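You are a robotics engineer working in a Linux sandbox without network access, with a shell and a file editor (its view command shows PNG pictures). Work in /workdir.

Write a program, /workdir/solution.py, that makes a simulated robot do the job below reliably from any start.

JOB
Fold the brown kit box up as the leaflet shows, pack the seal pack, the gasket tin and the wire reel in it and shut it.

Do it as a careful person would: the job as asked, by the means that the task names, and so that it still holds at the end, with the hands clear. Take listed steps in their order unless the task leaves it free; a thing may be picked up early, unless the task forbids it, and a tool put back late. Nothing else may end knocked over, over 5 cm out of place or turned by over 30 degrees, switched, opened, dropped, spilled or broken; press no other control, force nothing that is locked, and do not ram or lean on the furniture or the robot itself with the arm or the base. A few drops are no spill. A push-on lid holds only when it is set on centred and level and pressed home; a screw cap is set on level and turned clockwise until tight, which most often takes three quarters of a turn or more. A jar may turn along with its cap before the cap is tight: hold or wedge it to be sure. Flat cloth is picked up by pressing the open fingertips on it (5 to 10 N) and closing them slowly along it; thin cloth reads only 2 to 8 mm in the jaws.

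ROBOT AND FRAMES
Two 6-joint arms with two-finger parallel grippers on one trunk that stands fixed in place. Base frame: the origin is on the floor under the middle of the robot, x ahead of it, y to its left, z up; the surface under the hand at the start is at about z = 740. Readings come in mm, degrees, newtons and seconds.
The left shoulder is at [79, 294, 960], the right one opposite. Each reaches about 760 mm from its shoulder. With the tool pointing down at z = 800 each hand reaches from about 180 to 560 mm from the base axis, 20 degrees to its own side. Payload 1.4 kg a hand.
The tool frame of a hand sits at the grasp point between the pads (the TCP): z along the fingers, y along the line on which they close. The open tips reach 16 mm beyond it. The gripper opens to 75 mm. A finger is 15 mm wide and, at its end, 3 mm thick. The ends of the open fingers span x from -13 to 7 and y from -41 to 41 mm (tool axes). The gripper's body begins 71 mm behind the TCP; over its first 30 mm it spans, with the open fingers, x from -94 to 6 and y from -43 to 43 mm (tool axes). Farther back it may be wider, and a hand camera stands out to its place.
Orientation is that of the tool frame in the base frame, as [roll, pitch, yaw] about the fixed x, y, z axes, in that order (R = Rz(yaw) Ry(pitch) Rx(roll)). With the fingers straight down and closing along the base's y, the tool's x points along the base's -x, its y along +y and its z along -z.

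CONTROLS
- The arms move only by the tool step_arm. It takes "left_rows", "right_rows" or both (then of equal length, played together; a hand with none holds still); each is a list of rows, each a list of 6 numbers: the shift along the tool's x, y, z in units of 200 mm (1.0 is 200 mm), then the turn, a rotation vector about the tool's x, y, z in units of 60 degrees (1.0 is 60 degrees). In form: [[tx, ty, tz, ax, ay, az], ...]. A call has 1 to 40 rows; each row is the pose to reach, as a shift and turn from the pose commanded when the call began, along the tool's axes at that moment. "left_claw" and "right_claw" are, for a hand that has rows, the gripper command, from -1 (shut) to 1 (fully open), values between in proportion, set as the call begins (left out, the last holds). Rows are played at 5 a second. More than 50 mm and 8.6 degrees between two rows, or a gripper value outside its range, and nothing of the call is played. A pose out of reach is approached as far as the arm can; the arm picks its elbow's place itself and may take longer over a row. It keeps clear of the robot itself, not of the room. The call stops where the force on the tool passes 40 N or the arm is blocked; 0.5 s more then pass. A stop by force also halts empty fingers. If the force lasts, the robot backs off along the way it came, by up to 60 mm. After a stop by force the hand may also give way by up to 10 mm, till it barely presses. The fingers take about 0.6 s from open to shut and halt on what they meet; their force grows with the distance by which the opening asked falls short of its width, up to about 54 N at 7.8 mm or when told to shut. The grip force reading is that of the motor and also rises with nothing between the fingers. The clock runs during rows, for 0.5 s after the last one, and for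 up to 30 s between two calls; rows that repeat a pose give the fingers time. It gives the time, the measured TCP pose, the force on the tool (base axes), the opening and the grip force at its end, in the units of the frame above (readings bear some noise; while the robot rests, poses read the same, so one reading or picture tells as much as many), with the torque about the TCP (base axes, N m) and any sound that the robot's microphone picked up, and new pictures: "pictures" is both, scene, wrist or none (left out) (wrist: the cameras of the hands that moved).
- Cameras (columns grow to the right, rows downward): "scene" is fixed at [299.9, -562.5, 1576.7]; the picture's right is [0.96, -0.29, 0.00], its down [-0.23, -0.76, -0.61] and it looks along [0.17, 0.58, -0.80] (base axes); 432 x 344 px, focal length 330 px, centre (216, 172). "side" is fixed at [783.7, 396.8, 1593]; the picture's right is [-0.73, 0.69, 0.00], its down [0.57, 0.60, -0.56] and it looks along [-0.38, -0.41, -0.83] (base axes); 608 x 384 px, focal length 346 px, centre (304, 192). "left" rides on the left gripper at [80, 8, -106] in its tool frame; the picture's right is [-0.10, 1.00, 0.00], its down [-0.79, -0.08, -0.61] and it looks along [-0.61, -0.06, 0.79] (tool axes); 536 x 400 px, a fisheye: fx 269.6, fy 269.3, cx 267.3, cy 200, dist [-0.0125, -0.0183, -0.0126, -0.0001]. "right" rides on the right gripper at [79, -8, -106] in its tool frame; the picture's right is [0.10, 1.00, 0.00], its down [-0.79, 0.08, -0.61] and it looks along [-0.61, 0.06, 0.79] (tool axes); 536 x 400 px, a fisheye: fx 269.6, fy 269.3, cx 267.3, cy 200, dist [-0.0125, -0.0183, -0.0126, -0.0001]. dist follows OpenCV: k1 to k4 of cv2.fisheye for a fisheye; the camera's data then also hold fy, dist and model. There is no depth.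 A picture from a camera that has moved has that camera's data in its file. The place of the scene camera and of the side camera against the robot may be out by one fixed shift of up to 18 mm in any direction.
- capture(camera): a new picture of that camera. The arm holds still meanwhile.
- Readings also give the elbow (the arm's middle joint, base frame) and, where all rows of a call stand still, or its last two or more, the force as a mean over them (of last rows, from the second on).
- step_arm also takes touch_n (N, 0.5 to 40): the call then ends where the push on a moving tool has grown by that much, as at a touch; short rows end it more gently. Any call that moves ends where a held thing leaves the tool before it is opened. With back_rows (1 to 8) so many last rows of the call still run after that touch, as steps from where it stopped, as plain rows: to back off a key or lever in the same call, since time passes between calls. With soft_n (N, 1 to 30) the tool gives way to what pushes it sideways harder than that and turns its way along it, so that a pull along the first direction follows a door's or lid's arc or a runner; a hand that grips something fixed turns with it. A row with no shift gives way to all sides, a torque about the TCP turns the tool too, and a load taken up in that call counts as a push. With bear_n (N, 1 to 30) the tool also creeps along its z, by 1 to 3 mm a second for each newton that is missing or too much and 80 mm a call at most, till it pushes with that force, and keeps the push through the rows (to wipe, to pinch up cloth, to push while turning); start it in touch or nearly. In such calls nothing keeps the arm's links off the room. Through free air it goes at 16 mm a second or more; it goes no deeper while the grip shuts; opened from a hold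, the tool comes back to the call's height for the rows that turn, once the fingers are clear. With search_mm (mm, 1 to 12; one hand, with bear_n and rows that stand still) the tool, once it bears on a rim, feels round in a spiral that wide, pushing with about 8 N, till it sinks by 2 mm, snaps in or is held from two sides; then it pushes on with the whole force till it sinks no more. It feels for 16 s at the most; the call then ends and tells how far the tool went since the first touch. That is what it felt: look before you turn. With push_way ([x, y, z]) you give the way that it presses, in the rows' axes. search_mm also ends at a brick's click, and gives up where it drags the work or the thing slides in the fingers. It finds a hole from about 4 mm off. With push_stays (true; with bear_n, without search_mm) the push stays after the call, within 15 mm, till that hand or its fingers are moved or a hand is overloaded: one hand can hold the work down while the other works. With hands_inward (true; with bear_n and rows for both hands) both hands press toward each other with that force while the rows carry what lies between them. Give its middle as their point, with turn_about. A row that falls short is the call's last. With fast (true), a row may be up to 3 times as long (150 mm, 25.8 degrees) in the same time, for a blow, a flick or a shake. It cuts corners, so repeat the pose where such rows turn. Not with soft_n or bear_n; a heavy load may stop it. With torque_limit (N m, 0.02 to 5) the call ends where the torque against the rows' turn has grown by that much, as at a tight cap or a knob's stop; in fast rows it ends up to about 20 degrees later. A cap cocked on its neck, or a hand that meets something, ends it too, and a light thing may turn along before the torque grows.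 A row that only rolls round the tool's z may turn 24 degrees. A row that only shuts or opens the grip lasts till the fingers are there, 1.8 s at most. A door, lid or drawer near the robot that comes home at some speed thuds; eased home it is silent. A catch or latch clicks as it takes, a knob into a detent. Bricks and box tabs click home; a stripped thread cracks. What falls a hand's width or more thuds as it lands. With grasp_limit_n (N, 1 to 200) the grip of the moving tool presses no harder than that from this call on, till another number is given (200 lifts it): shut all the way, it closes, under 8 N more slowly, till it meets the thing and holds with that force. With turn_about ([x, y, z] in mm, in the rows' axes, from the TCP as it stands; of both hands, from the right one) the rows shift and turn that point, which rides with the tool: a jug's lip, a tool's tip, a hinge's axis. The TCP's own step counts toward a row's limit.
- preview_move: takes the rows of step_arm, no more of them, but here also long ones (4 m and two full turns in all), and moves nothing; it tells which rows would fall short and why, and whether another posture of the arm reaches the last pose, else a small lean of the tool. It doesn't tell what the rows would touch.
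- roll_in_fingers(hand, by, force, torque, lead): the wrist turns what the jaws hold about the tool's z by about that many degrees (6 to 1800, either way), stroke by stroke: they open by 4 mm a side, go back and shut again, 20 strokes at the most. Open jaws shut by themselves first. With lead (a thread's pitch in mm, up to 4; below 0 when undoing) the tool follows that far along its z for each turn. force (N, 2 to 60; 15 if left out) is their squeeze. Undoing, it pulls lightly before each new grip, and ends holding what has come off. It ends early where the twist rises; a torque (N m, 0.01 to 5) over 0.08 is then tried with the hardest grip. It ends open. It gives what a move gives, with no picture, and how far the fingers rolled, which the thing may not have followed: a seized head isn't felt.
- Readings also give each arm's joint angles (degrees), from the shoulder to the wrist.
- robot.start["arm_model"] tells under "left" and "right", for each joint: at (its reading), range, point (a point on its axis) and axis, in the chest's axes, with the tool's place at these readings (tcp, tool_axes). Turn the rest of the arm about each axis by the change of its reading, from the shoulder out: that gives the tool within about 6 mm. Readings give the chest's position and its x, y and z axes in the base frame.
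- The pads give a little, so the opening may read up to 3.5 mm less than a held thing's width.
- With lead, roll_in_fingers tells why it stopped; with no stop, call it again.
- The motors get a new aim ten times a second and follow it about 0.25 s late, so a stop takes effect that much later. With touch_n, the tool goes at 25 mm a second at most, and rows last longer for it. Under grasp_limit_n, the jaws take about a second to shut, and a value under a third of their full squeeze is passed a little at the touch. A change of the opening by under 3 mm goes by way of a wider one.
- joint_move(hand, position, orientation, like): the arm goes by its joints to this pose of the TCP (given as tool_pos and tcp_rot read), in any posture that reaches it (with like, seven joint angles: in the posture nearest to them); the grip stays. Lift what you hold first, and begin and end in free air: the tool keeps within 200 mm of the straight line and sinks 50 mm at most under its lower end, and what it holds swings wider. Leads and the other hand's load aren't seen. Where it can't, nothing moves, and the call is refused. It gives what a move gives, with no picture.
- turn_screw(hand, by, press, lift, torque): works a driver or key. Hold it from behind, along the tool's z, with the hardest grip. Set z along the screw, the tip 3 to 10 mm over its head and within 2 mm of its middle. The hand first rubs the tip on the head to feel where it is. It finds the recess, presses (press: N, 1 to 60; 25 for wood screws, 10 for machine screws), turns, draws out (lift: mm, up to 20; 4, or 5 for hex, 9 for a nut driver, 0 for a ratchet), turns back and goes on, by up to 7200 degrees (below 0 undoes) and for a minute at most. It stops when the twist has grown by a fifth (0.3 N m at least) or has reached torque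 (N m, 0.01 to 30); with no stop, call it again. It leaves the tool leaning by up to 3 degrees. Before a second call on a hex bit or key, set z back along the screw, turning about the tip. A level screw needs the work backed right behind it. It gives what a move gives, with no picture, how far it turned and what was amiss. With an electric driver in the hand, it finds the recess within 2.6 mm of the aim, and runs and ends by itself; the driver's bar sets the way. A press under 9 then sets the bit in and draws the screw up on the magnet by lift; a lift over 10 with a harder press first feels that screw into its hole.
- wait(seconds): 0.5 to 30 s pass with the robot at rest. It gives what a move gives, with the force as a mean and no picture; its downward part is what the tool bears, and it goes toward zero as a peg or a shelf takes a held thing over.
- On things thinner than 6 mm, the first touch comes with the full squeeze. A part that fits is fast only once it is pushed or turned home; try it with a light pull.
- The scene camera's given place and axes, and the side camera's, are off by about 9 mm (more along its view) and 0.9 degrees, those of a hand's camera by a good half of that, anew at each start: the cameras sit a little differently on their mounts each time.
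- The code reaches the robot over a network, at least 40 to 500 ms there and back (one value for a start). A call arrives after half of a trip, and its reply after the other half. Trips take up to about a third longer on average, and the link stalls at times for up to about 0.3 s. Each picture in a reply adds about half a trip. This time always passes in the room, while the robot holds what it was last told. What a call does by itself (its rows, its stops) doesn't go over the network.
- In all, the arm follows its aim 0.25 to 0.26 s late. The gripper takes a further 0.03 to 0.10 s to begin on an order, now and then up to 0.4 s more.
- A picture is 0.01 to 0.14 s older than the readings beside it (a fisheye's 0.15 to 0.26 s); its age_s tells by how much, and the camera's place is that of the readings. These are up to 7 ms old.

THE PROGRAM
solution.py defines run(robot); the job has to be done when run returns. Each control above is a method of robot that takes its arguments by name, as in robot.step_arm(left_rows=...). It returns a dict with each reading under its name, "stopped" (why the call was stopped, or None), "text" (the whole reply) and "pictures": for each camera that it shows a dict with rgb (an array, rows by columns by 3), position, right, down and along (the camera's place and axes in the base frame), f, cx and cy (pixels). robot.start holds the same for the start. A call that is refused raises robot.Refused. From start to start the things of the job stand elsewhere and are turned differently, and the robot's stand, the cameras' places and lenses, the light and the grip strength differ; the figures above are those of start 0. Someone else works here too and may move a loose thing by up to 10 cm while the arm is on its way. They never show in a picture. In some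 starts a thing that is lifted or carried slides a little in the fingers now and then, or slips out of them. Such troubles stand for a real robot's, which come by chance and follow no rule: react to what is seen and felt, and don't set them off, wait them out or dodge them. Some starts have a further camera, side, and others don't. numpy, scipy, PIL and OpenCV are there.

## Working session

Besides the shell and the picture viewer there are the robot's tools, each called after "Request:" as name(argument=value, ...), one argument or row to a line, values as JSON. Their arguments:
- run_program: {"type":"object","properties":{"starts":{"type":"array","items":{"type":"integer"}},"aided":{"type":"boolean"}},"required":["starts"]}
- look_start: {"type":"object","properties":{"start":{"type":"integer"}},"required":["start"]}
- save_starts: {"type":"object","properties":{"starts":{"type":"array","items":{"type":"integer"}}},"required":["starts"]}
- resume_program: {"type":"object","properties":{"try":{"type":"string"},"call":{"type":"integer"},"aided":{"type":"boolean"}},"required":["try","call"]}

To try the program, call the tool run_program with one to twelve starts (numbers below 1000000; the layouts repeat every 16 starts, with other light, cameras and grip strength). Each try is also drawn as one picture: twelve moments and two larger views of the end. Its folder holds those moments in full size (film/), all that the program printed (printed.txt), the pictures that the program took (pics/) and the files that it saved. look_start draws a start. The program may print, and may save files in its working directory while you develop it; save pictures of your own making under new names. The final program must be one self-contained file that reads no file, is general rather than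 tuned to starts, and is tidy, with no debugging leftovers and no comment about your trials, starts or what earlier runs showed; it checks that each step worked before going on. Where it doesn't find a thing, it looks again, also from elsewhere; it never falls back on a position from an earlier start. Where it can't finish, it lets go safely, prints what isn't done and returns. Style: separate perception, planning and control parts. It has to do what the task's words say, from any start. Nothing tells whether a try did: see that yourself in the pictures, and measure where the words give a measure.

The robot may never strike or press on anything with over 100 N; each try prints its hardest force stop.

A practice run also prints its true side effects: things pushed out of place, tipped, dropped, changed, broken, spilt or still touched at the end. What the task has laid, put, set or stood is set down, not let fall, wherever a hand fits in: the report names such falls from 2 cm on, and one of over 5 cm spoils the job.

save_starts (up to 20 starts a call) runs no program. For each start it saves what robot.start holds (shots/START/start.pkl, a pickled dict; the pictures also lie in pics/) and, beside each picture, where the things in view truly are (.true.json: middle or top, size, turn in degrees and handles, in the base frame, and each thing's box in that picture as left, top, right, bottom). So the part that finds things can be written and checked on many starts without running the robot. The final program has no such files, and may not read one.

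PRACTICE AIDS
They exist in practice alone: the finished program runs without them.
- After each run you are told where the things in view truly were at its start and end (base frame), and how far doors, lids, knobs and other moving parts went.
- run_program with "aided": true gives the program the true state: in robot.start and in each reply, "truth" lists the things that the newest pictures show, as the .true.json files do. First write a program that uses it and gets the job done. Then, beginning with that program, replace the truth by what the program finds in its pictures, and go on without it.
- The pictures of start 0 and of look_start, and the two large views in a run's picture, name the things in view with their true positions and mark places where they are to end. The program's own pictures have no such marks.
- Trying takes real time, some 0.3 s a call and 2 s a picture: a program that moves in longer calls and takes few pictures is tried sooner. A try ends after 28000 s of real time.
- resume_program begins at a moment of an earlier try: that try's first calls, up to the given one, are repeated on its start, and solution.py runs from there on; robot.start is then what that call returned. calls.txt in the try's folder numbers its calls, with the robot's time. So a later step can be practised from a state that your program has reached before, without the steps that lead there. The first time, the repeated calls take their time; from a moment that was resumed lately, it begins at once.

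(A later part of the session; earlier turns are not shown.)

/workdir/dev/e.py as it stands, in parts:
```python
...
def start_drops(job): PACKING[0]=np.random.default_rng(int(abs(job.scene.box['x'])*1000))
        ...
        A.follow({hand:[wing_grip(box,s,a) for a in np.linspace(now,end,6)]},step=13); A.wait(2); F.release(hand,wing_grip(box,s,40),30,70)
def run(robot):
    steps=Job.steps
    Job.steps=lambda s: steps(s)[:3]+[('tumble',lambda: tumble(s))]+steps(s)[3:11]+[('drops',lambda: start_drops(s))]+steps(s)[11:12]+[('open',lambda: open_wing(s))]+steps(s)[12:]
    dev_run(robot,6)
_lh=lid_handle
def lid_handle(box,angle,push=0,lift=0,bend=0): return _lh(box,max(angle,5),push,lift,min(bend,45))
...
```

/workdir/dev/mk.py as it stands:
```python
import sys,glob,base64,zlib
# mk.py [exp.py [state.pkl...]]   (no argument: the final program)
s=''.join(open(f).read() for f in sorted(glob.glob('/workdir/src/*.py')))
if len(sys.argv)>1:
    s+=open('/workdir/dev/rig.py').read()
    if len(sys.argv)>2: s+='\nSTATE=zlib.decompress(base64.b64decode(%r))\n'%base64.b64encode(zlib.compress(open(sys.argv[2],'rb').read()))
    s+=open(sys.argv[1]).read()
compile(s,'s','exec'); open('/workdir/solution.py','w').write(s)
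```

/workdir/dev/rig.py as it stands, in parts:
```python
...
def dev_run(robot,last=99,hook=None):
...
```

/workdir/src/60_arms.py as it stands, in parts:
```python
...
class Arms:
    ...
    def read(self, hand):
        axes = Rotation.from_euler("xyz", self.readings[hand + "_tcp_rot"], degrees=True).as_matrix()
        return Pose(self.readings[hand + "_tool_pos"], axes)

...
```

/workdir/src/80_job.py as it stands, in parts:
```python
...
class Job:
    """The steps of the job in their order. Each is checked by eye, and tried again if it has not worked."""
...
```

```bash
cd /workdir; for s in 78 86 75 84; do echo "#### $s"; sed -n '/== 3/,/== 4/p' runs/076_start$s/dev.txt | grep -E "TOPPLE|close|MISHAP|FLIP|FAILED|#" | cut -c1-150; sed -n '/== 6/,$p' runs/076_start$s/dev.txt | sed 's/L \[.*\] R/R/' | cut -c1-170; done
```

```text
#### 78
  MISHAP ('the item is not there',) ['approach:2230', 'move:2195', 'tumble:2639', '<lambda>:2659']
  close 32 [ 319. -419.] -> [ 299.  -503.   749.5] 0.45  true [ 294. -507.  749.] tilt 0
FLIP gasket tin 0
  close 39 [432.  40.] -> [435.6  34.8 763.6] 0.34 standing true [429.  35. 767.] tilt 87
  close 47 [443.  44.] -> [434.5  33.9 763.6] 0.33 standing true [429.  35. 767.] tilt 87
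  close 49 [435.6  25.3] -> [434.   33.9 763.6] 0.43 standing true [429.  35. 767.] tilt 87
  TOPPLE gasket tin
  close 51 [330.3 309.8] -> [322.  299.5 749.5] 0.64  true [316. 295. 749.] tilt 180
  close 54 [331.3 314.8] -> [328.4 313.6 749.5] 0.65  true [322. 309. 749.] tilt 180
== 6 fold the ears in call 268 real 875
[282] t680 n2 q0.87 at 434,20,0.3 err 6.2,2.2,0.3 fS=81/81 fFE=87/85
[296] t713 n2 q0.82 at 436,25,-4.3 err 5.8,0.6,-0.3 nS=80/81 nFE=84/84
  T0 [299] ease_ear_in BW-0.1 fBE-0.7 fS80.4 d [0. 0. 0.] z0 R [  73. -125.    5.] w48 F[-0. -1.  6.]
  T1 [302] ease BW-0.0 fBE20.5 fS91.7 d [0. 0. 0.] z0 R [  70. -124.    5.] w8 F[ 0. -0.  5.]
[315] t757 n2 q0.89 at 432,23,-6.1 err 5.0,0.7,-0.1 fS=82/81 fBE=87/87
  T2 [318] ease_ear_in BW-0.0 nBE-0.5 nS81.0 d [0. 0. 0.] z0 R [ -83. -109.    6.] w48 F[-2. -2.  8.]
  T3 [321] ease BW-0.0 nBE11.8 nS85.1 d [-1.  0.  0.] z0 R [ -80. -107.    5.] w9 F[-2. -1.  2.]
[334] t799 n2 q0.83 at 432,18,-4.0 err 4.7,0.4,0.0 nS=81/82 nBE=85/86
== end 7 call 334 clock 799 real 1160
#### 86
FLIP gasket tin 1
  close 37 [425.  48.] -> [415.6  46.3 763.6] 0.43 standing true [422.  32. 767.] tilt 87
  TOPPLE gasket tin
FLIP wire reel 0
  close 44 [ 438. -195.] -> [ 446.  -193.6  761.7] 0.55 standing true [ 446. -206.  765.] tilt 90
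  TOPPLE wire reel
== 6 fold the ears in call 273 real 834
[287] t656 n2 q0.83 at 423,29,5.9 err -7.4,13.0,1.9 fS=81/81 fFE=87/85
[301] t689 n2 q0.84 at 424,34,3.2 err -7.9,13.1,1.2 nS=83/82 nFE=86/85
  T0 [304] ease_ear_in BW-0.1 fBE-1.2 fS81.1 d [0. 0. 0.] z0 R [  72. -126.    3.] w48 F[-3. -0.  7.]
  T1 [307] ease BW-0.0 fBE20.8 fS91.9 d [0. 0. 0.] z0 R [  70. -124.    3.] w8 F[-1.  0.  4.]
[323] t734 n4 q0.81 at 423,32,2.1 err -7.2,11.6,1.1 fS=82/81 fBE=89/88
  T2 [326] ease_ear_in BW-0.0 nBE-1.2 nS81.5 d [0. 0. 0.] z0 R [ -86. -111.    4.] w47 F[-2. -2.  6.]
  T3 [329] ease BW-0.0 nBE12.7 nS85.2 d [-1.  0.  0.] z0 R [ -80. -108.    3.] w8 F[-0.  0.  2.]
[342] t776 n2 q0.80 at 421,27,4.3 err -6.9,10.9,1.3 nS=81/82 nBE=86/86
== end 7 call 342 clock 776 real 1123
#### 75
FLIP seal pack 1
  close 33 [399.  46.] -> [400.1  48.  760. ] 0.72 standing true [399.  54. 763.] tilt 90
  TOPPLE seal pack
  close 35 [271.7 344.6] -> [271.2 326.1 750. ] 0.60  true [263. 325. 750.] tilt 180
  close 38 [273.7 292.9] -> [272.8 296.  750. ] 0.63  true [265. 296. 750.] tilt 179
FLIP wire reel 0
  close 42 [ 403. -195.] -> [ 393.5 -192.7  761.7] 0.60 standing true [ 350. -468.  749.] tilt 0
  TOPPLE wire reel
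== 6 fold the ears in call 287 real 927
[296] t715 n2 q0.83 at 414,15,0.2 err 16.0,5.4,-3.8 
[310] t749 n2 q0.83 at 414,16,0.4 err 15.8,6.3,-3.6 fS=82/nan fFE=89/nan
[324] t783 n2 q0.82 at 416,20,-1.8 err 17.9,9.6,-5.8 nS=81/nan nFE=86/nan
  T0 [327] ease_ear_in  d [0. 0. 0.] z0 R [  72. -126.    5.] w48 F[ 1. -1.  7.]
  T1 [330] ease  d [0. 0. 0.] z0 R [  69. -126.    4.] w8 F[ 0. -0.  5.]
[343] t825 n2 q0.84 at 416,18,-1.7 err 18.3,8.3,-5.7 fS=81/nan fBE=89/nan
  T2 [346] ease_ear_in  d [0. 0. 0.] z0 R [ -84. -110.    5.] w48 F[-2. -0.  7.]
  T3 [349] ease  d [0. 0. 0.] z0 R [ -79. -108.    4.] w10 F[ 0. -1.  5.]
[362] t870 n2 q0.82 at 418,15,-0.1 err 19.8,5.0,-4.1 nS=81/nan nBE=87/nan
== end 7 call 362 clock 870 real 1203
#### 84
FLIP seal pack 0
  close 29 [419.  53.] -> [420.4  48.5 771. ] 0.76 standing true [425.  67. 774.] tilt 90
  TOPPLE seal pack
FLIP gasket tin 1
  close 36 [420.  53.] -> [425.3  52.  763.6] 0.49 standing true [430.  70. 767.] tilt 87
  TOPPLE gasket tin
== 6 fold the ears in call 275 real 893
[289] t716 n2 q0.83 at 418,32,-1.2 err -8.7,-16.2,-3.2 fS=80/81 fFE=87/85
[303] t752 n2 q0.83 at 415,34,-3.1 err -8.6,-15.8,-3.1 nS=83/82 nFE=86/86
  T0 [306] ease_ear_in BW-0.1 fBE-0.9 fS81.0 d [0. 0. 0.] z1 R [  71. -127.    2.] w48 F[-2. -1.  5.]
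  T1 [309] ease BW-0.4 fBE12.1 fS88.9 d [0. 0. 0.] z1 R [  74. -126.    3.] w8 F[ 1. -0.  5.]
[322] t796 n2 q0.83 at 414,31,-4.8 err -8.4,-17.7,-2.8 LID=17/22 fS=80/81 fBE=87/87
  T2 [325] ease_ear_in BW-0.0 nBE-0.8 nS82.2 d [0. 0. 0.] z0 R [ -86. -111.    3.] w48 F[-2. -1.  6.]
  T3 [328] ease BW-0.0 nBE12.1 nS84.3 d [0. 0. 0.] z0 R [ -81. -108.    3.] w9 F[-0. -1.  4.]
[341] t844 n2 q0.85 at 414,25,-2.3 err -9.5,-17.7,-3.3 LID=18/22 nS=83/82 nBE=87/87
== end 7 call 341 clock 844 real 1168
```

```bash
cd /workdir && cp dev/e_stress.py dev/e.py && python3 - <<'EOF'
s=open('/workdir/dev/e.py').read()
s=s[:s.index('def run(robot)')]+'''def run(robot):
    steps=Job.steps
    Job.steps=lambda s: steps(s)[:11]+[('drops',lambda: start_drops(s))]+steps(s)[11:]
    dev_run(robot)
'''
open('/workdir/dev/e.py','w').write(s); open('/workdir/dev/e_drops.py','w').write(s)
EOF
python3 dev/mk.py dev/e.py
```

```text
(no output)
```

Request:
run_program(
  starts=[84,75,78,87,88,89,90,92,93,95],
  aided=true,
)

```text
start 84: the program ran to its end; ended at 862 s after 350 calls; force stops 0; side effects: none; picture: runs/077_start84/film.png
truly, at the start (base frame, mm): brown kit box middle [385.0, 93.0, 741.0], turned -169.0 degrees; seal pack middle [265.0, 358.0, 750.0], turned 80.0 degrees; brown kit box inside top [385.0, 91.0, 743.0], turned -169.0 degrees; gasket tin middle [521.0, 286.0, 749.0], turned 124.0 degrees; wire reel middle [289.0, -296.0, 749.0], turned 158.0 degrees; brown kit box inner wall middle [355.0, 252.0, 741.0], turned to 0.0 degrees (shut 90.0, open 0.0); brown kit box wall top middle [360.0, 225.0, 741.0], turned to -0.0 degrees (shut 90.0, open 0.0); brown kit box front wall middle [365.0, 198.0, 741.0], turned to -0.0 degrees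 (shut 90.0, open 0.0); brown kit box right front ear middle [256.0, 178.0, 741.0], turned to -0.0 degrees (shut 90.0, open 0.0); brown kit box right back ear middle [295.0, -31.0, 741.0], turned to 0.0 degrees (shut 90.0, open 0.0); brown kit box right lid wing middle [325.0, -132.0, 741.0], turned to 0.0 degrees (shut 90.0, open 0.0); brown kit box left front ear middle [474.0, 219.0, 741.0], turned to -0.0 degrees (shut 90.0, open 0.0); brown kit box right side middle [276.0, 73.0, 741.0], turned to 0.0 degrees (shut 90.0, open 0.0); brown kit box back wall middle [405.0, -11.0, 741.0], turned to -0.0 degrees (shut 90.0, open 0.0); brown kit box lid middle [423.0, -111.0, 741.0], turned to 0.0 degrees (shut 90.0, open 0.0); brown kit box left side middle [494.0, 114.0, 741.0], turned to 0.0 degrees (shut 90.0, open 0.0)
truly, at the end (base frame, mm): brown kit box middle [419.0, 41.0, 741.0], turned -178.0 degrees; seal pack middle [265.0, 358.0, 750.0], turned 80.0 degrees; brown kit box inside top [419.0, 39.0, 743.0], turned -178.0 degrees; gasket tin middle [495.0, 332.0, 749.0], turned 124.0 degrees; wire reel middle [313.0, -368.0, 749.0], turned 159.0 degrees; brown kit box lid flap middle [428.0, -196.0, 896.0], turned to -1.3 degrees (shut 90.0, open 0.0); brown kit box right back ear middle [362.0, -41.0, 767.0], turned to 87.2 degrees (shut 90.0, open 0.0); brown kit box right side middle [332.0, 38.0, 766.0], turned to 88.8 degrees (shut 90.0, open 0.0); brown kit box right lid wing middle [325.0, -139.0, 825.0], turned to 1.5 degrees (shut 90.0, open 0.0); brown kit box back wall middle [423.0, -63.0, 753.0], turned to 26.9 degrees (shut 90.0, open 0.0); brown kit box lid middle [426.0, -133.0, 822.0], turned to 23.2 degrees (shut 90.0, open 0.0); brown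 kit box right front ear middle [358.0, 117.0, 767.0], turned to 89.6 degrees (shut 90.0, open 0.0); brown kit box wall top middle [416.0, 119.0, 791.0], turned to 79.1 degrees (shut 90.0, open 0.0); brown kit box left back ear middle [481.0, -36.0, 767.0], turned to 87.2 degrees (shut 90.0, open 0.0); brown kit box inner wall middle [416.0, 116.0, 768.0], turned to 99.9 degrees (shut 90.0, open 0.0); brown kit box front wall middle [415.0, 123.0, 766.0], turned to 89.5 degrees (shut 90.0, open 0.0)
truly, parts that move: brown kit box inner wall turns from 90 (shut) to 0 (open) degrees: 0 at the start, 0 to 111 on the way, 99.9 at the end; brown kit box wall top turns from 90 (shut) to 0 (open) degrees: -0 at the start, -0 to 80.2 on the way, 79.1 at the end; brown kit box front wall turns from 90 (shut) to 0 (open) degrees: -0 at the start, -2.4 to 92.9 on the way, 89.5 at the end; brown kit box right front ear turns from 90 (shut) to 0 (open) degrees: -0 at the start, -4.5 to 146.8 on the way, 89.6 at the end; brown kit box right back ear turns from 90 (shut) to 0 (open) degrees: 0 at the start, -4.4 to 152.7 on the way, 87.2 at the end; brown kit box right lid wing turns from 90 (shut) to 0 (open) degrees: 0 at the start, 0 to 6.1 on the way, 1.5 at the end; brown kit box left front ear turns from 90 (shut) to 0 (open) degrees: -0 at the start, -2.1 to 147.2 on the way, 89.6 at the end; brown kit box right side turns from 90 (shut) to 0 (open) degrees: 0 at the start, 0 to 136.7 on the way, 88.8 at the end
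reached 9

start 75: the program ran to its end; ended at 1251 s after 518 calls; force stops 0; side effects: kit tin was dropped, not set down; gasket tin was let fall 5 cm into its place; picture: runs/077_start75/film.png
truly, at the start (base frame, mm): brown kit box middle [325.0, -53.0, 741.0], turned -160.0 degrees; seal pack middle [272.0, 235.0, 750.0], turned 14.0 degrees; brown kit box inside top [325.0, -54.0, 743.0], turned -160.0 degrees; gasket tin middle [443.0, 264.0, 749.0], turned -27.0 degrees; wire reel middle [350.0, -468.0, 749.0], turned 81.0 degrees; brown kit box inner wall middle [269.0, 99.0, 741.0], turned to 0.0 degrees (shut 90.0, open 0.0); brown kit box wall top middle [278.0, 73.0, 741.0], turned to -0.0 degrees (shut 90.0, open 0.0); brown kit box front wall middle [288.0, 47.0, 741.0], turned to -0.0 degrees (shut 90.0, open 0.0); brown kit box left front ear middle [392.0, 86.0, 741.0], turned to -0.0 degrees (shut 90.0, open 0.0); brown kit box right back ear middle [257.0, -190.0, 741.0], turned to 0.0 degrees (shut 90.0, open 0.0); brown kit box back wall middle [361.0, -153.0, 741.0], turned to -0.0 degrees (shut 90.0, open 0.0); brown kit box right side middle [220.0, -91.0, 741.0], turned to 0.0 degrees (shut 90.0, open 0.0); brown kit box right lid wing middle [302.0, -285.0, 741.0], turned to 0.0 degrees (shut 90.0, open 0.0); brown kit box lid middle [396.0, -247.0, 741.0], turned to 0.0 degrees (shut 90.0, open 0.0); brown kit box right front ear middle [183.0, 10.0, 741.0], turned to -0.0 degrees (shut 90.0, open 0.0); brown kit box left side middle [429.0, -15.0, 741.0], turned to 0.0 degrees (shut 90.0, open 0.0)
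truly, at the end (base frame, mm): brown kit box middle [413.0, 24.0, 741.0], turned 177.0 degrees; seal pack middle [379.0, 52.0, 753.0], turned 177.0 degrees; brown kit box inside top [413.0, 22.0, 743.0], turned 177.0 degrees; gasket tin middle [454.0, 53.0, 752.0], turned 89.0 degrees; brown kit box wall top middle [417.0, 103.0, 791.0], turned to 80.5 degrees (shut 90.0, open 0.0); brown kit box front wall middle [417.0, 106.0, 766.0], turned to 89.5 degrees (shut 90.0, open 0.0); brown kit box inner wall middle [417.0, 99.0, 767.0], turned to 98.8 degrees (shut 90.0, open 0.0); brown kit box left front ear middle [474.0, 99.0, 766.0], turned to 89.6 degrees (shut 90.0, open 0.0); brown kit box lid flap middle [417.0, 94.0, 764.0], turned to 84.6 degrees (shut 90.0, open 0.0); brown kit box right front ear middle [360.0, 106.0, 766.0], turned to 89.6 degrees (shut 90.0, open 0.0); brown kit box lid middle [412.0, 17.0, 787.0], turned to 94.8 degrees (shut 90.0, open 0.0); brown kit box left lid wing middle [494.0, 15.0, 768.0], turned to 90.8 degrees (shut 90.0, open 0.0); brown kit box left side middle [499.0, 19.0, 766.0], turned to 89.7 degrees (shut 90.0, open 0.0); brown kit box back wall middle [408.0, -58.0, 766.0], turned to 87.6 degrees (shut 90.0, open 0.0); brown kit box right back ear middle [349.0, -51.0, 766.0], turned to 90.0 degrees (shut 90.0, open 0.0); brown kit box left back ear middle [468.0, -57.0, 766.0], turned to 89.7 degrees (shut 90.0, open 0.0)
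truly, parts that move: brown kit box inner wall turns from 90 (shut) to 0 (open) degrees: 0 at the start, 0 to 107.7 on the way, 98.8 at the end; brown kit box wall top turns from 90 (shut) to 0 (open) degrees: -0 at the start, -0.3 to 94.3 on the way, 80.5 at the end; brown kit box front wall turns from 90 (shut) to 0 (open) degrees: -0 at the start, -0.1 to 93 on the way, 89.5 at the end; brown kit box left front ear turns from 90 (shut) to 0 (open) degrees: -0 at the start, -2.8 to 147.6 on the way, 89.6 at the end; brown kit box right back ear turns from 90 (shut) to 0 (open) degrees: 0 at the start, -6 to 154 on the way, 90 at the end; brown kit box back wall turns from 90 (shut) to 0 (open) degrees: -0 at the start, -0.7 to 90.5 on the way, 87.6 at the end; brown kit box right side turns from 90 (shut) to 0 (open) degrees: 0 at the start, 0 to 137.5 on the way, 88.7 at the end; brown kit box right lid wing turns from 90 (shut) to 0 (open) degrees: 0 at the start, 0 to 154.2 on the way, 91.5 at the end
reached 15

start 78: the program ran to its end; ended at 1331 s after 561 calls; force stops 0; side effects: none; picture: runs/077_start78/film.png
truly, at the start (base frame, mm): brown kit box middle [472.0, -62.0, 741.0], turned 157.0 degrees; seal pack middle [557.0, 231.0, 750.0], turned -156.0 degrees; brown kit box inside top [471.0, -64.0, 743.0], turned 157.0 degrees; gasket tin middle [431.0, 256.0, 749.0], turned -124.0 degrees; wire reel middle [315.0, -420.0, 749.0], turned 131.0 degrees; diaphragm middle [370.0, 525.0, 751.0], turned -90.0 degrees; ring nut middle [325.0, 620.0, 748.0], turned -90.0 degrees; brown kit box right back ear middle [328.0, -116.0, 741.0], turned to 0.0 degrees (shut 90.0, open 0.0); brown kit box right lid wing middle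 [296.0, -217.0, 741.0], turned to 0.0 degrees (shut 90.0, open 0.0); scrap tray middle [430.0, 385.0, 752.0], turned -90.0 degrees; torn diaphragm middle [500.0, 525.0, 751.0], turned -90.0 degrees; brown kit box back wall middle [430.0, -160.0, 741.0], turned to -0.0 degrees (shut 90.0, open 0.0); brown kit box right side middle [369.0, -19.0, 741.0], turned to 0.0 degrees (shut 90.0, open 0.0); brown kit box lid middle [391.0, -253.0, 741.0], turned to 0.0 degrees (shut 90.0, open 0.0); brown kit box lid flap middle [353.0, -342.0, 741.0], turned to 0.0 degrees (shut 90.0, open 0.0); brown kit box left lid wing middle [482.0, -295.0, 741.0], turned to 0.0 degrees (shut 90.0, open 0.0)
truly, at the end (base frame, mm): brown kit box middle [420.0, 33.0, 741.0], turned 174.0 degrees; brown kit box inside top [420.0, 31.0, 743.0], turned 174.0 degrees; gasket tin middle [461.0, 60.0, 752.0], turned 80.0 degrees; wire reel middle [425.0, -4.0, 752.0], turned -154.0 degrees; brown kit box wall top middle [428.0, 111.0, 791.0], turned to 78.5 degrees (shut 90.0, open 0.0); brown kit box front wall middle [428.0, 115.0, 766.0], turned to 89.5 degrees (shut 90.0, open 0.0); brown kit box inner wall middle [427.0, 108.0, 768.0], turned to 100.5 degrees (shut 90.0, open 0.0); brown kit box left front ear middle [485.0, 106.0, 766.0], turned to 89.6 degrees (shut 90.0, open 0.0); brown kit box lid flap middle [427.0, 103.0, 764.0], turned to 85.1 degrees (shut 90.0, open 0.0); brown kit box right front ear middle [371.0, 117.0, 766.0], turned to 89.6 degrees (shut 90.0, open 0.0); brown kit box lid middle [419.0, 26.0, 787.0], turned to 94.7 degrees (shut 90.0, open 0.0); brown kit box back wall middle [412.0, -49.0, 766.0], turned to 87.6 degrees (shut 90.0, open 0.0); brown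 kit box left lid wing middle [500.0, 21.0, 768.0], turned to 92.3 degrees (shut 90.0, open 0.0); brown kit box left side middle [506.0, 25.0, 766.0], turned to 89.7 degrees (shut 90.0, open 0.0); brown kit box right back ear middle [353.0, -39.0, 766.0], turned to 90.1 degrees (shut 90.0, open 0.0); brown kit box left back ear middle [471.0, -50.0, 766.0], turned to 90.1 degrees (shut 90.0, open 0.0)
truly, parts that move: brown kit box right back ear turns from 90 (shut) to 0 (open) degrees: 0 at the start, -3.5 to 153.2 on the way, 90.1 at the end; brown kit box right lid wing turns from 90 (shut) to 0 (open) degrees: 0 at the start, 0 to 154.8 on the way, 91.4 at the end; brown kit box back wall turns from 90 (shut) to 0 (open) degrees: -0 at the start, -0 to 90.5 on the way, 87.6 at the end; brown kit box right side turns from 90 (shut) to 0 (open) degrees: 0 at the start, 0 to 136.2 on the way, 88.7 at the end; brown kit box lid turns from 90 (shut) to 0 (open) degrees: 0 at the start, 0 to 94.7 on the way, 94.7 at the end; brown kit box lid flap turns from 90 (shut) to 0 (open) degrees: 0 at the start, -15.8 to 113.5 on the way, 85.1 at the end; brown kit box left lid wing turns from 90 (shut) to 0 (open) degrees: 0 at the start, 0 to 155.8 on the way, 92.3 at the end; brown kit box right front ear turns from 90 (shut) to 0 (open) degrees: -0 at the start, -3.4 to 144.4 on the way, 89.6 at the end
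reached 15

start 87: the program ran to its end; ended at 1176 s after 530 calls; force stops 0; side effects: kit seals was dropped, not set down; seal pack was let fall 6 cm into its place; picture: runs/077_start87/film.png
truly, at the start (base frame, mm): brown kit box middle [448.0, 60.0, 741.0], turned -160.0 degrees; seal pack middle [352.0, 328.0, 750.0], turned 34.0 degrees; brown kit box inside top [448.0, 58.0, 743.0], turned -160.0 degrees; gasket tin middle [470.0, 310.0, 749.0], turned -148.0 degrees; wire reel middle [490.0, -326.0, 749.0], turned 119.0 degrees; brown kit box right side middle [344.0, 21.0, 741.0], turned to 0.0 degrees (shut 90.0, open 0.0); brown kit box right back ear middle [380.0, -78.0, 741.0], turned to 0.0 degrees (shut 90.0, open 0.0); brown kit box right front ear middle [306.0, 122.0, 741.0], turned to -0.0 degrees (shut 90.0, open 0.0); brown kit box right lid wing middle [426.0, -173.0, 741.0], turned to 0.0 degrees (shut 90.0, open 0.0); diaphragm middle [370.0, 625.0, 751.0], turned -90.0 degrees; brown kit box back wall middle [485.0, -40.0, 741.0], turned to -0.0 degrees (shut 90.0, open 0.0); scrap tray middle [430.0, 485.0, 752.0], turned -90.0 degrees; ring nut middle [325.0, 720.0, 748.0], turned -90.0 degrees; brown kit box lid middle [520.0, -135.0, 741.0], turned to 0.0 degrees (shut 90.0, open 0.0); brown kit box front wall middle [411.0, 159.0, 741.0], turned to -0.0 degrees (shut 90.0, open 0.0); brown kit box wall top middle [401.0, 185.0, 741.0], turned to -0.0 degrees (shut 90.0, open 0.0)
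truly, at the end (base frame, mm): brown kit box middle [424.0, -19.0, 741.0], turned 177.0 degrees; seal pack middle [397.0, 35.0, 753.0], turned -3.0 degrees; brown kit box inside top [424.0, -20.0, 743.0], turned 177.0 degrees; wire reel middle [433.0, -54.0, 752.0], turned -116.0 degrees; brown kit box wall top middle [428.0, 60.0, 791.0], turned to 81.1 degrees (shut 90.0, open 0.0); brown kit box lid flap middle [428.0, 51.0, 785.0], turned to 90.6 degrees (shut 90.0, open 0.0); brown kit box front wall middle [429.0, 63.0, 766.0], turned to 89.5 degrees (shut 90.0, open 0.0); brown kit box inner wall middle [428.0, 56.0, 767.0], turned to 97.9 degrees (shut 90.0, open 0.0); brown kit box left front ear middle [486.0, 56.0, 767.0], turned to 89.6 degrees (shut 90.0, open 0.0); brown kit box lid middle [424.0, -27.0, 798.0], turned to 87.4 degrees (shut 90.0, open 0.0); brown kit box right front ear middle [371.0, 63.0, 767.0], turned to 89.6 degrees (shut 90.0, open 0.0); brown kit box left lid wing middle [505.0, -26.0, 779.0], turned to 92.1 degrees (shut 90.0, open 0.0); brown kit box left side middle [511.0, -24.0, 766.0], turned to 88.9 degrees (shut 90.0, open 0.0); brown kit box back wall middle [419.0, -102.0, 766.0], turned to 87.0 degrees (shut 90.0, open 0.0); brown kit box right back ear middle [360.0, -94.0, 767.0], turned to 89.3 degrees (shut 90.0, open 0.0); brown kit box right lid wing middle [342.0, -17.0, 779.0], turned to 91.5 degrees (shut 90.0, open 0.0)
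truly, parts that move: brown kit box right side turns from 90 (shut) to 0 (open) degrees: 0 at the start, 0 to 136.6 on the way, 88.9 at the end; brown kit box right back ear turns from 90 (shut) to 0 (open) degrees: 0 at the start, -4.2 to 153.3 on the way, 89.3 at the end; brown kit box right front ear turns from 90 (shut) to 0 (open) degrees: -0 at the start, -4.3 to 145.9 on the way, 89.6 at the end; brown kit box right lid wing turns from 90 (shut) to 0 (open) degrees: 0 at the start, 0 to 154.9 on the way, 91.5 at the end; brown kit box back wall turns from 90 (shut) to 0 (open) degrees: -0 at the start, -2.1 to 90.6 on the way, 87 at the end; brown kit box lid turns from 90 (shut) to 0 (open) degrees: 0 at the start, -0.1 to 88 on the way, 87.4 at the end; brown kit box front wall turns from 90 (shut) to 0 (open) degrees: -0 at the start, -0.1 to 93.6 on the way, 89.5 at the end; brown kit box wall top turns from 90 (shut) to 0 (open) degrees: -0 at the start, -0 to 87.1 on the way, 81.1 at the end
reached 15

start 88: the program ran to its end; ended at 1454 s after 646 calls; force stops 0; side effects: none; picture: runs/077_start88/film.png
truly, at the start (base frame, mm): brown kit box middle [412.0, -82.0, 741.0], turned -174.0 degrees; seal pack middle [423.0, 163.0, 750.0], turned 98.0 degrees; brown kit box inside top [412.0, -84.0, 743.0], turned -174.0 degrees; gasket tin middle [561.0, 121.0, 749.0], turned 148.0 degrees; wire reel middle [429.0, -482.0, 749.0], turned -59.0 degrees; brown kit box right back ear middle [313.0, -200.0, 741.0], turned to 0.0 degrees (shut 90.0, open 0.0); brown kit box right side middle [302.0, -95.0, 741.0], turned to 0.0 degrees (shut 90.0, open 0.0); diaphragm middle [420.0, 525.0, 751.0], turned -90.0 degrees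; brown kit box back wall middle [424.0, -188.0, 741.0], turned to -0.0 degrees (shut 90.0, open 0.0); brown kit box right lid wing middle [335.0, -303.0, 741.0], turned to 0.0 degrees (shut 90.0, open 0.0); scrap tray middle [480.0, 385.0, 752.0], turned -90.0 degrees; ring nut middle [375.0, 620.0, 748.0], turned -90.0 degrees; brown kit box right front ear middle [290.0, 12.0, 741.0], turned to -0.0 degrees (shut 90.0, open 0.0); brown kit box lid middle [435.0, -288.0, 741.0], turned to 0.0 degrees (shut 90.0, open 0.0); brown kit box front wall middle [400.0, 23.0, 741.0], turned to -0.0 degrees (shut 90.0, open 0.0); brown kit box left back ear middle [534.0, -175.0, 741.0], turned to 0.0 degrees (shut 90.0, open 0.0)
truly, at the end (base frame, mm): brown kit box middle [419.0, 189.0, 741.0], turned 152.0 degrees; seal pack middle [363.0, 176.0, 753.0], turned 145.0 degrees; brown kit box inside top [418.0, 188.0, 743.0], turned 152.0 degrees; gasket tin middle [467.0, 148.0, 752.0], turned 119.0 degrees; wire reel middle [481.0, -501.0, 749.0], turned -58.0 degrees; brown kit box right front ear middle [405.0, 286.0, 767.0], turned to 89.6 degrees (shut 90.0, open 0.0); brown kit box right lid wing middle [346.0, 225.0, 790.0], turned to 91.3 degrees (shut 90.0, open 0.0); brown kit box right side middle [342.0, 230.0, 766.0], turned to 88.6 degrees (shut 90.0, open 0.0); brown kit box lid flap middle [451.0, 250.0, 805.0], turned to 91.8 degrees (shut 90.0, open 0.0); brown kit box left back ear middle [435.0, 92.0, 767.0], turned to 89.3 degrees (shut 90.0, open 0.0); brown kit box wall top middle [456.0, 259.0, 791.0], turned to 76.7 degrees (shut 90.0, open 0.0); brown kit box back wall middle [380.0, 116.0, 766.0], turned to 86.3 degrees (shut 90.0, open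 0.0); brown kit box inner wall middle [454.0, 255.0, 768.0], turned to 102.3 degrees (shut 90.0, open 0.0); brown kit box front wall middle [457.0, 262.0, 766.0], turned to 89.6 degrees (shut 90.0, open 0.0); brown kit box lid middle [415.0, 180.0, 808.0], turned to 80.8 degrees (shut 90.0, open 0.0); brown kit box left lid wing middle [490.0, 149.0, 790.0], turned to 92.8 degrees (shut 90.0, open 0.0)
truly, parts that move: brown kit box right back ear turns from 90 (shut) to 0 (open) degrees: 0 at the start, -5.7 to 152.5 on the way, 89.3 at the end; brown kit box right side turns from 90 (shut) to 0 (open) degrees: 0 at the start, 0 to 137.3 on the way, 88.6 at the end; brown kit box back wall turns from 90 (shut) to 0 (open) degrees: -0 at the start, -2.3 to 90.6 on the way, 86.3 at the end; brown kit box right lid wing turns from 90 (shut) to 0 (open) degrees: 0 at the start, 0 to 154.3 on the way, 91.3 at the end; brown kit box right front ear turns from 90 (shut) to 0 (open) degrees: -0 at the start, -5.7 to 146.6 on the way, 89.6 at the end; brown kit box lid turns from 90 (shut) to 0 (open) degrees: 0 at the start, 0 to 84.8 on the way, 80.8 at the end; brown kit box front wall turns from 90 (shut) to 0 (open) degrees: -0 at the start, -3.9 to 92.8 on the way, 89.6 at the end; brown kit box left back ear turns from 90 (shut) to 0 (open) degrees: 0 at the start, -3.1 to 152.9 on the way, 89.3 at the end
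reached 15

start 89: the program ran to its end; ended at 1161 s after 506 calls; force stops 0; side effects: kit seals was dropped, not set down; seal pack was let fall 6 cm into its place; picture: runs/077_start89/film.png
truly, at the start (base frame, mm): brown kit box middle [459.0, 9.0, 741.0], turned 172.0 degrees; seal pack middle [365.0, 333.0, 750.0], turned 47.0 degrees; brown kit box inside top [459.0, 8.0, 743.0], turned 172.0 degrees; gasket tin middle [537.0, 332.0, 749.0], turned -178.0 degrees; wire reel middle [438.0, -338.0, 749.0], turned -62.0 degrees; brown kit box right back ear middle [335.0, -79.0, 741.0], turned to 0.0 degrees (shut 90.0, open 0.0); brown kit box right lid wing middle [330.0, -184.0, 741.0], turned to 0.0 degrees (shut 90.0, open 0.0); brown kit box right side middle [349.0, 25.0, 741.0], turned to 0.0 degrees (shut 90.0, open 0.0); brown kit box back wall middle [444.0, -96.0, 741.0], turned to -0.0 degrees (shut 90.0, open 0.0); brown kit box right front ear middle [365.0, 132.0, 741.0], turned to -0.0 degrees (shut 90.0, open 0.0); brown kit box lid middle [430.0, -196.0, 741.0], turned to 0.0 degrees (shut 90.0, open 0.0); brown kit box front wall middle [475.0, 115.0, 741.0], turned to -0.0 degrees (shut 90.0, open 0.0); brown kit box wall top middle [479.0, 142.0, 741.0], turned to -0.0 degrees (shut 90.0, open 0.0); brown kit box inner wall middle [483.0, 169.0, 741.0], turned to 0.0 degrees (shut 90.0, open 0.0); brown kit box lid flap middle [416.0, -291.0, 741.0], turned to 0.0 degrees (shut 90.0, open 0.0); brown kit box left back ear middle [554.0, -111.0, 741.0], turned to 0.0 degrees (shut 90.0, open 0.0)
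truly, at the end (base frame, mm): brown kit box middle [417.0, 29.0, 741.0], turned 178.0 degrees; brown kit box inside top [417.0, 27.0, 743.0], turned 178.0 degrees; gasket tin middle [457.0, 61.0, 752.0], turned -28.0 degrees; wire reel middle [427.0, -10.0, 752.0], turned 120.0 degrees; brown kit box wall top middle [420.0, 108.0, 791.0], turned to 77.9 degrees (shut 90.0, open 0.0); brown kit box front wall middle [420.0, 111.0, 766.0], turned to 89.6 degrees (shut 90.0, open 0.0); brown kit box inner wall middle [420.0, 104.0, 768.0], turned to 101.1 degrees (shut 90.0, open 0.0); brown kit box left front ear middle [478.0, 105.0, 766.0], turned to 89.6 degrees (shut 90.0, open 0.0); brown kit box lid flap middle [420.0, 99.0, 764.0], turned to 84.9 degrees (shut 90.0, open 0.0); brown kit box right front ear middle [363.0, 110.0, 766.0], turned to 89.6 degrees (shut 90.0, open 0.0); brown kit box lid middle [417.0, 22.0, 787.0], turned to 94.8 degrees (shut 90.0, open 0.0); brown kit box left lid wing middle [499.0, 21.0, 768.0], turned to 91.1 degrees (shut 90.0, open 0.0); brown kit box left side middle [504.0, 26.0, 766.0], turned to 89.7 degrees (shut 90.0, open 0.0); brown kit box back wall middle [414.0, -53.0, 766.0], turned to 87.6 degrees (shut 90.0, open 0.0); brown kit box right back ear middle [355.0, -47.0, 766.0], turned to 89.5 degrees (shut 90.0, open 0.0); brown kit box left back ear middle [473.0, -51.0, 766.0], turned to 89.6 degrees (shut 90.0, open 0.0)
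truly, parts that move: brown kit box right back ear turns from 90 (shut) to 0 (open) degrees: 0 at the start, -3.9 to 152.2 on the way, 89.5 at the end; brown kit box right lid wing turns from 90 (shut) to 0 (open) degrees: 0 at the start, 0 to 155.6 on the way, 92.4 at the end; brown kit box right side turns from 90 (shut) to 0 (open) degrees: 0 at the start, 0 to 136.4 on the way, 88.7 at the end; brown kit box back wall turns from 90 (shut) to 0 (open) degrees: -0 at the start, -3.8 to 90.5 on the way, 87.6 at the end; brown kit box right front ear turns from 90 (shut) to 0 (open) degrees: -0 at the start, -4 to 147 on the way, 89.6 at the end; brown kit box lid turns from 90 (shut) to 0 (open) degrees: 0 at the start, 0 to 94.9 on the way, 94.8 at the end; brown kit box front wall turns from 90 (shut) to 0 (open) degrees: -0 at the start, -3.8 to 92.9 on the way, 89.6 at the end; brown kit box wall top turns from 90 (shut) to 0 (open) degrees: -0 at the start, -0 to 80.4 on the way, 77.9 at the end
reached 15

start 90: the program ran to its end; ended at 1429 s after 569 calls; force stops 0; side effects: kit reel on the floor; kit reel was dropped, not set down; picture: runs/077_start90/film.png
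truly, at the start (base frame, mm): brown kit box middle [475.0, 85.0, 741.0], turned -162.0 degrees; seal pack middle [419.0, 399.0, 750.0], turned 20.0 degrees; brown kit box inside top [476.0, 83.0, 743.0], turned -162.0 degrees; gasket tin middle [545.0, 319.0, 749.0], turned 176.0 degrees; wire reel middle [525.0, -344.0, 749.0], turned -146.0 degrees; brown kit box right side middle [369.0, 51.0, 741.0], turned to 0.0 degrees (shut 90.0, open 0.0); brown kit box right back ear middle [402.0, -50.0, 741.0], turned to 0.0 degrees (shut 90.0, open 0.0); brown kit box right front ear middle [336.0, 153.0, 741.0], turned to -0.0 degrees (shut 90.0, open 0.0); diaphragm middle [470.0, 625.0, 751.0], turned -90.0 degrees; ring nut middle [425.0, 720.0, 748.0], turned -90.0 degrees; brown kit box right lid wing middle [443.0, -147.0, 741.0], turned to 0.0 degrees (shut 90.0, open 0.0); brown kit box back wall middle [508.0, -17.0, 741.0], turned to -0.0 degrees (shut 90.0, open 0.0); scrap tray middle [530.0, 485.0, 752.0], turned -90.0 degrees; brown kit box front wall middle [443.0, 186.0, 741.0], turned to -0.0 degrees (shut 90.0, open 0.0); brown kit box lid middle [538.0, -113.0, 741.0], turned to 0.0 degrees (shut 90.0, open 0.0); brown kit box wall top middle [434.0, 212.0, 741.0], turned to -0.0 degrees (shut 90.0, open 0.0)
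truly, at the end (base frame, mm): brown kit box middle [461.0, 124.0, 741.0], turned 176.0 degrees; seal pack middle [428.0, 134.0, 753.0], turned -3.0 degrees; brown kit box inside top [461.0, 122.0, 743.0], turned 176.0 degrees; gasket tin middle [501.0, 70.0, 752.0], turned 152.0 degrees; wire reel middle [255.0, -2598.0, 22.0], turned -87.0 degrees; brown kit box wall top middle [467.0, 202.0, 791.0], turned to 79.4 degrees (shut 90.0, open 0.0); brown kit box front wall middle [467.0, 205.0, 766.0], turned to 89.5 degrees (shut 90.0, open 0.0); brown kit box inner wall middle [466.0, 198.0, 768.0], turned to 99.6 degrees (shut 90.0, open 0.0); brown kit box left front ear middle [524.0, 198.0, 766.0], turned to 89.6 degrees (shut 90.0, open 0.0); brown kit box lid flap middle [466.0, 194.0, 764.0], turned to 85.2 degrees (shut 90.0, open 0.0); brown kit box right front ear middle [409.0, 206.0, 766.0], turned to 89.6 degrees (shut 90.0, open 0.0); brown kit box lid middle [461.0, 117.0, 788.0], turned to 94.6 degrees (shut 90.0, open 0.0); brown kit box left lid wing middle [542.0, 114.0, 769.0], turned to 92.3 degrees (shut 90.0, open 0.0); brown kit box left side middle [548.0, 118.0, 766.0], turned to 89.7 degrees (shut 90.0, open 0.0); brown kit box back wall middle [456.0, 41.0, 766.0], turned to 87.7 degrees (shut 90.0, open 0.0); brown kit box right back ear middle [397.0, 50.0, 766.0], turned to 90.4 degrees (shut 90.0, open 0.0)
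truly, parts that move: brown kit box right side turns from 90 (shut) to 0 (open) degrees: 0 at the start, 0 to 136.1 on the way, 88.6 at the end; brown kit box right back ear turns from 90 (shut) to 0 (open) degrees: 0 at the start, -3.2 to 153.2 on the way, 90.4 at the end; brown kit box right front ear turns from 90 (shut) to 0 (open) degrees: -0 at the start, -3.2 to 146.8 on the way, 89.6 at the end; brown kit box right lid wing turns from 90 (shut) to 0 (open) degrees: 0 at the start, 0 to 154.4 on the way, 91.5 at the end; brown kit box back wall turns from 90 (shut) to 0 (open) degrees: -0 at the start, -1.8 to 91.5 on the way, 87.7 at the end; brown kit box front wall turns from 90 (shut) to 0 (open) degrees: -0 at the start, -2.2 to 93 on the way, 89.5 at the end; brown kit box lid turns from 90 (shut) to 0 (open) degrees: 0 at the start, -0.1 to 94.6 on the way, 94.6 at the end; brown kit box wall top turns from 90 (shut) to 0 (open) degrees: -0 at the start, -0 to 80.8 on the way, 79.4 at the end
reached 15

start 92: the program ran to its end; ended at 993 s after 445 calls; force stops 0; side effects: none; picture: runs/077_start92/film.png
truly, at the start (base frame, mm): brown kit box middle [424.0, 27.0, 741.0], turned -175.0 degrees; seal pack middle [353.0, 302.0, 750.0], turned 137.0 degrees; brown kit box inside top [425.0, 25.0, 743.0], turned -175.0 degrees; gasket tin middle [560.0, 323.0, 749.0], turned 17.0 degrees; wire reel middle [328.0, -396.0, 749.0], turned -145.0 degrees; brown kit box right back ear middle [322.0, -88.0, 741.0], turned to 0.0 degrees (shut 90.0, open 0.0); brown kit box inner wall middle [411.0, 188.0, 741.0], turned to 0.0 degrees (shut 90.0, open 0.0); brown kit box wall top middle [414.0, 160.0, 741.0], turned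 to -0.0 degrees (shut 90.0, open 0.0); brown kit box right lid wing middle [341.0, -191.0, 741.0], turned to 0.0 degrees (shut 90.0, open 0.0); brown kit box front wall middle [416.0, 133.0, 741.0], turned to -0.0 degrees (shut 90.0, open 0.0); brown kit box right front ear middle [305.0, 125.0, 741.0], turned to -0.0 degrees (shut 90.0, open 0.0); brown kit box back wall middle [433.0, -79.0, 741.0], turned to -0.0 degrees (shut 90.0, open 0.0); brown kit box lid middle [441.0, -180.0, 741.0], turned to 0.0 degrees (shut 90.0, open 0.0); brown kit box right side middle [314.0, 18.0, 741.0], turned to 0.0 degrees (shut 90.0, open 0.0); brown kit box left front ear middle [526.0, 143.0, 741.0], turned to -0.0 degrees (shut 90.0, open 0.0); brown kit box lid flap middle [449.0, -276.0, 741.0], turned to 0.0 degrees (shut 90.0, open 0.0)
truly, at the end (base frame, mm): brown kit box middle [427.0, 37.0, 741.0], turned 177.0 degrees; brown kit box inside top [427.0, 35.0, 743.0], turned 177.0 degrees; wire reel middle [434.0, 1.0, 752.0], turned 17.0 degrees; brown kit box wall top middle [432.0, 115.0, 791.0], turned to 78.4 degrees (shut 90.0, open 0.0); brown kit box front wall middle [432.0, 118.0, 766.0], turned to 89.5 degrees (shut 90.0, open 0.0); brown kit box inner wall middle [432.0, 111.0, 768.0], turned to 100.6 degrees (shut 90.0, open 0.0); brown kit box left front ear middle [489.0, 112.0, 766.0], turned to 89.6 degrees (shut 90.0, open 0.0); brown kit box lid flap middle [431.0, 107.0, 764.0], turned to 85.0 degrees (shut 90.0, open 0.0); brown kit box right front ear middle [375.0, 118.0, 766.0], turned to 89.6 degrees (shut 90.0, open 0.0); brown kit box lid middle [427.0, 30.0, 787.0], turned to 94.8 degrees (shut 90.0, open 0.0); brown kit box left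 lid wing middle [508.0, 27.0, 768.0], turned to 92.8 degrees (shut 90.0, open 0.0); brown kit box left side middle [514.0, 32.0, 766.0], turned to 89.7 degrees (shut 90.0, open 0.0); brown kit box back wall middle [422.0, -46.0, 766.0], turned to 87.6 degrees (shut 90.0, open 0.0); brown kit box right back ear middle [364.0, -38.0, 766.0], turned to 89.7 degrees (shut 90.0, open 0.0); brown kit box right lid wing middle [346.0, 37.0, 768.0], turned to 91.5 degrees (shut 90.0, open 0.0); brown kit box right side middle [341.0, 42.0, 766.0], turned to 89.7 degrees (shut 90.0, open 0.0)
truly, parts that move: brown kit box right back ear turns from 90 (shut) to 0 (open) degrees: 0 at the start, -5.6 to 152.6 on the way, 89.7 at the end; brown kit box inner wall turns from 90 (shut) to 0 (open) degrees: 0 at the start, 0 to 111.2 on the way, 100.6 at the end; brown kit box wall top turns from 90 (shut) to 0 (open) degrees: -0 at the start, -0 to 80.2 on the way, 78.4 at the end; brown kit box right lid wing turns from 90 (shut) to 0 (open) degrees: 0 at the start, 0 to 155.1 on the way, 91.5 at the end; brown kit box front wall turns from 90 (shut) to 0 (open) degrees: -0 at the start, -3.3 to 93 on the way, 89.5 at the end; brown kit box right front ear turns from 90 (shut) to 0 (open) degrees: -0 at the start, -5.6 to 146.1 on the way, 89.6 at the end; brown kit box back wall turns from 90 (shut) to 0 (open) degrees: -0 at the start, -4.3 to 90.5 on the way, 87.6 at the end; brown kit box lid turns from 90 (shut) to 0 (open) degrees: 0 at the start, 0 to 94.8 on the way, 94.8 at the end
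reached 15

start 93: the program ran to its end; ended at 1374 s after 523 calls; force stops 0; side effects: none; picture: runs/077_start93/film.png
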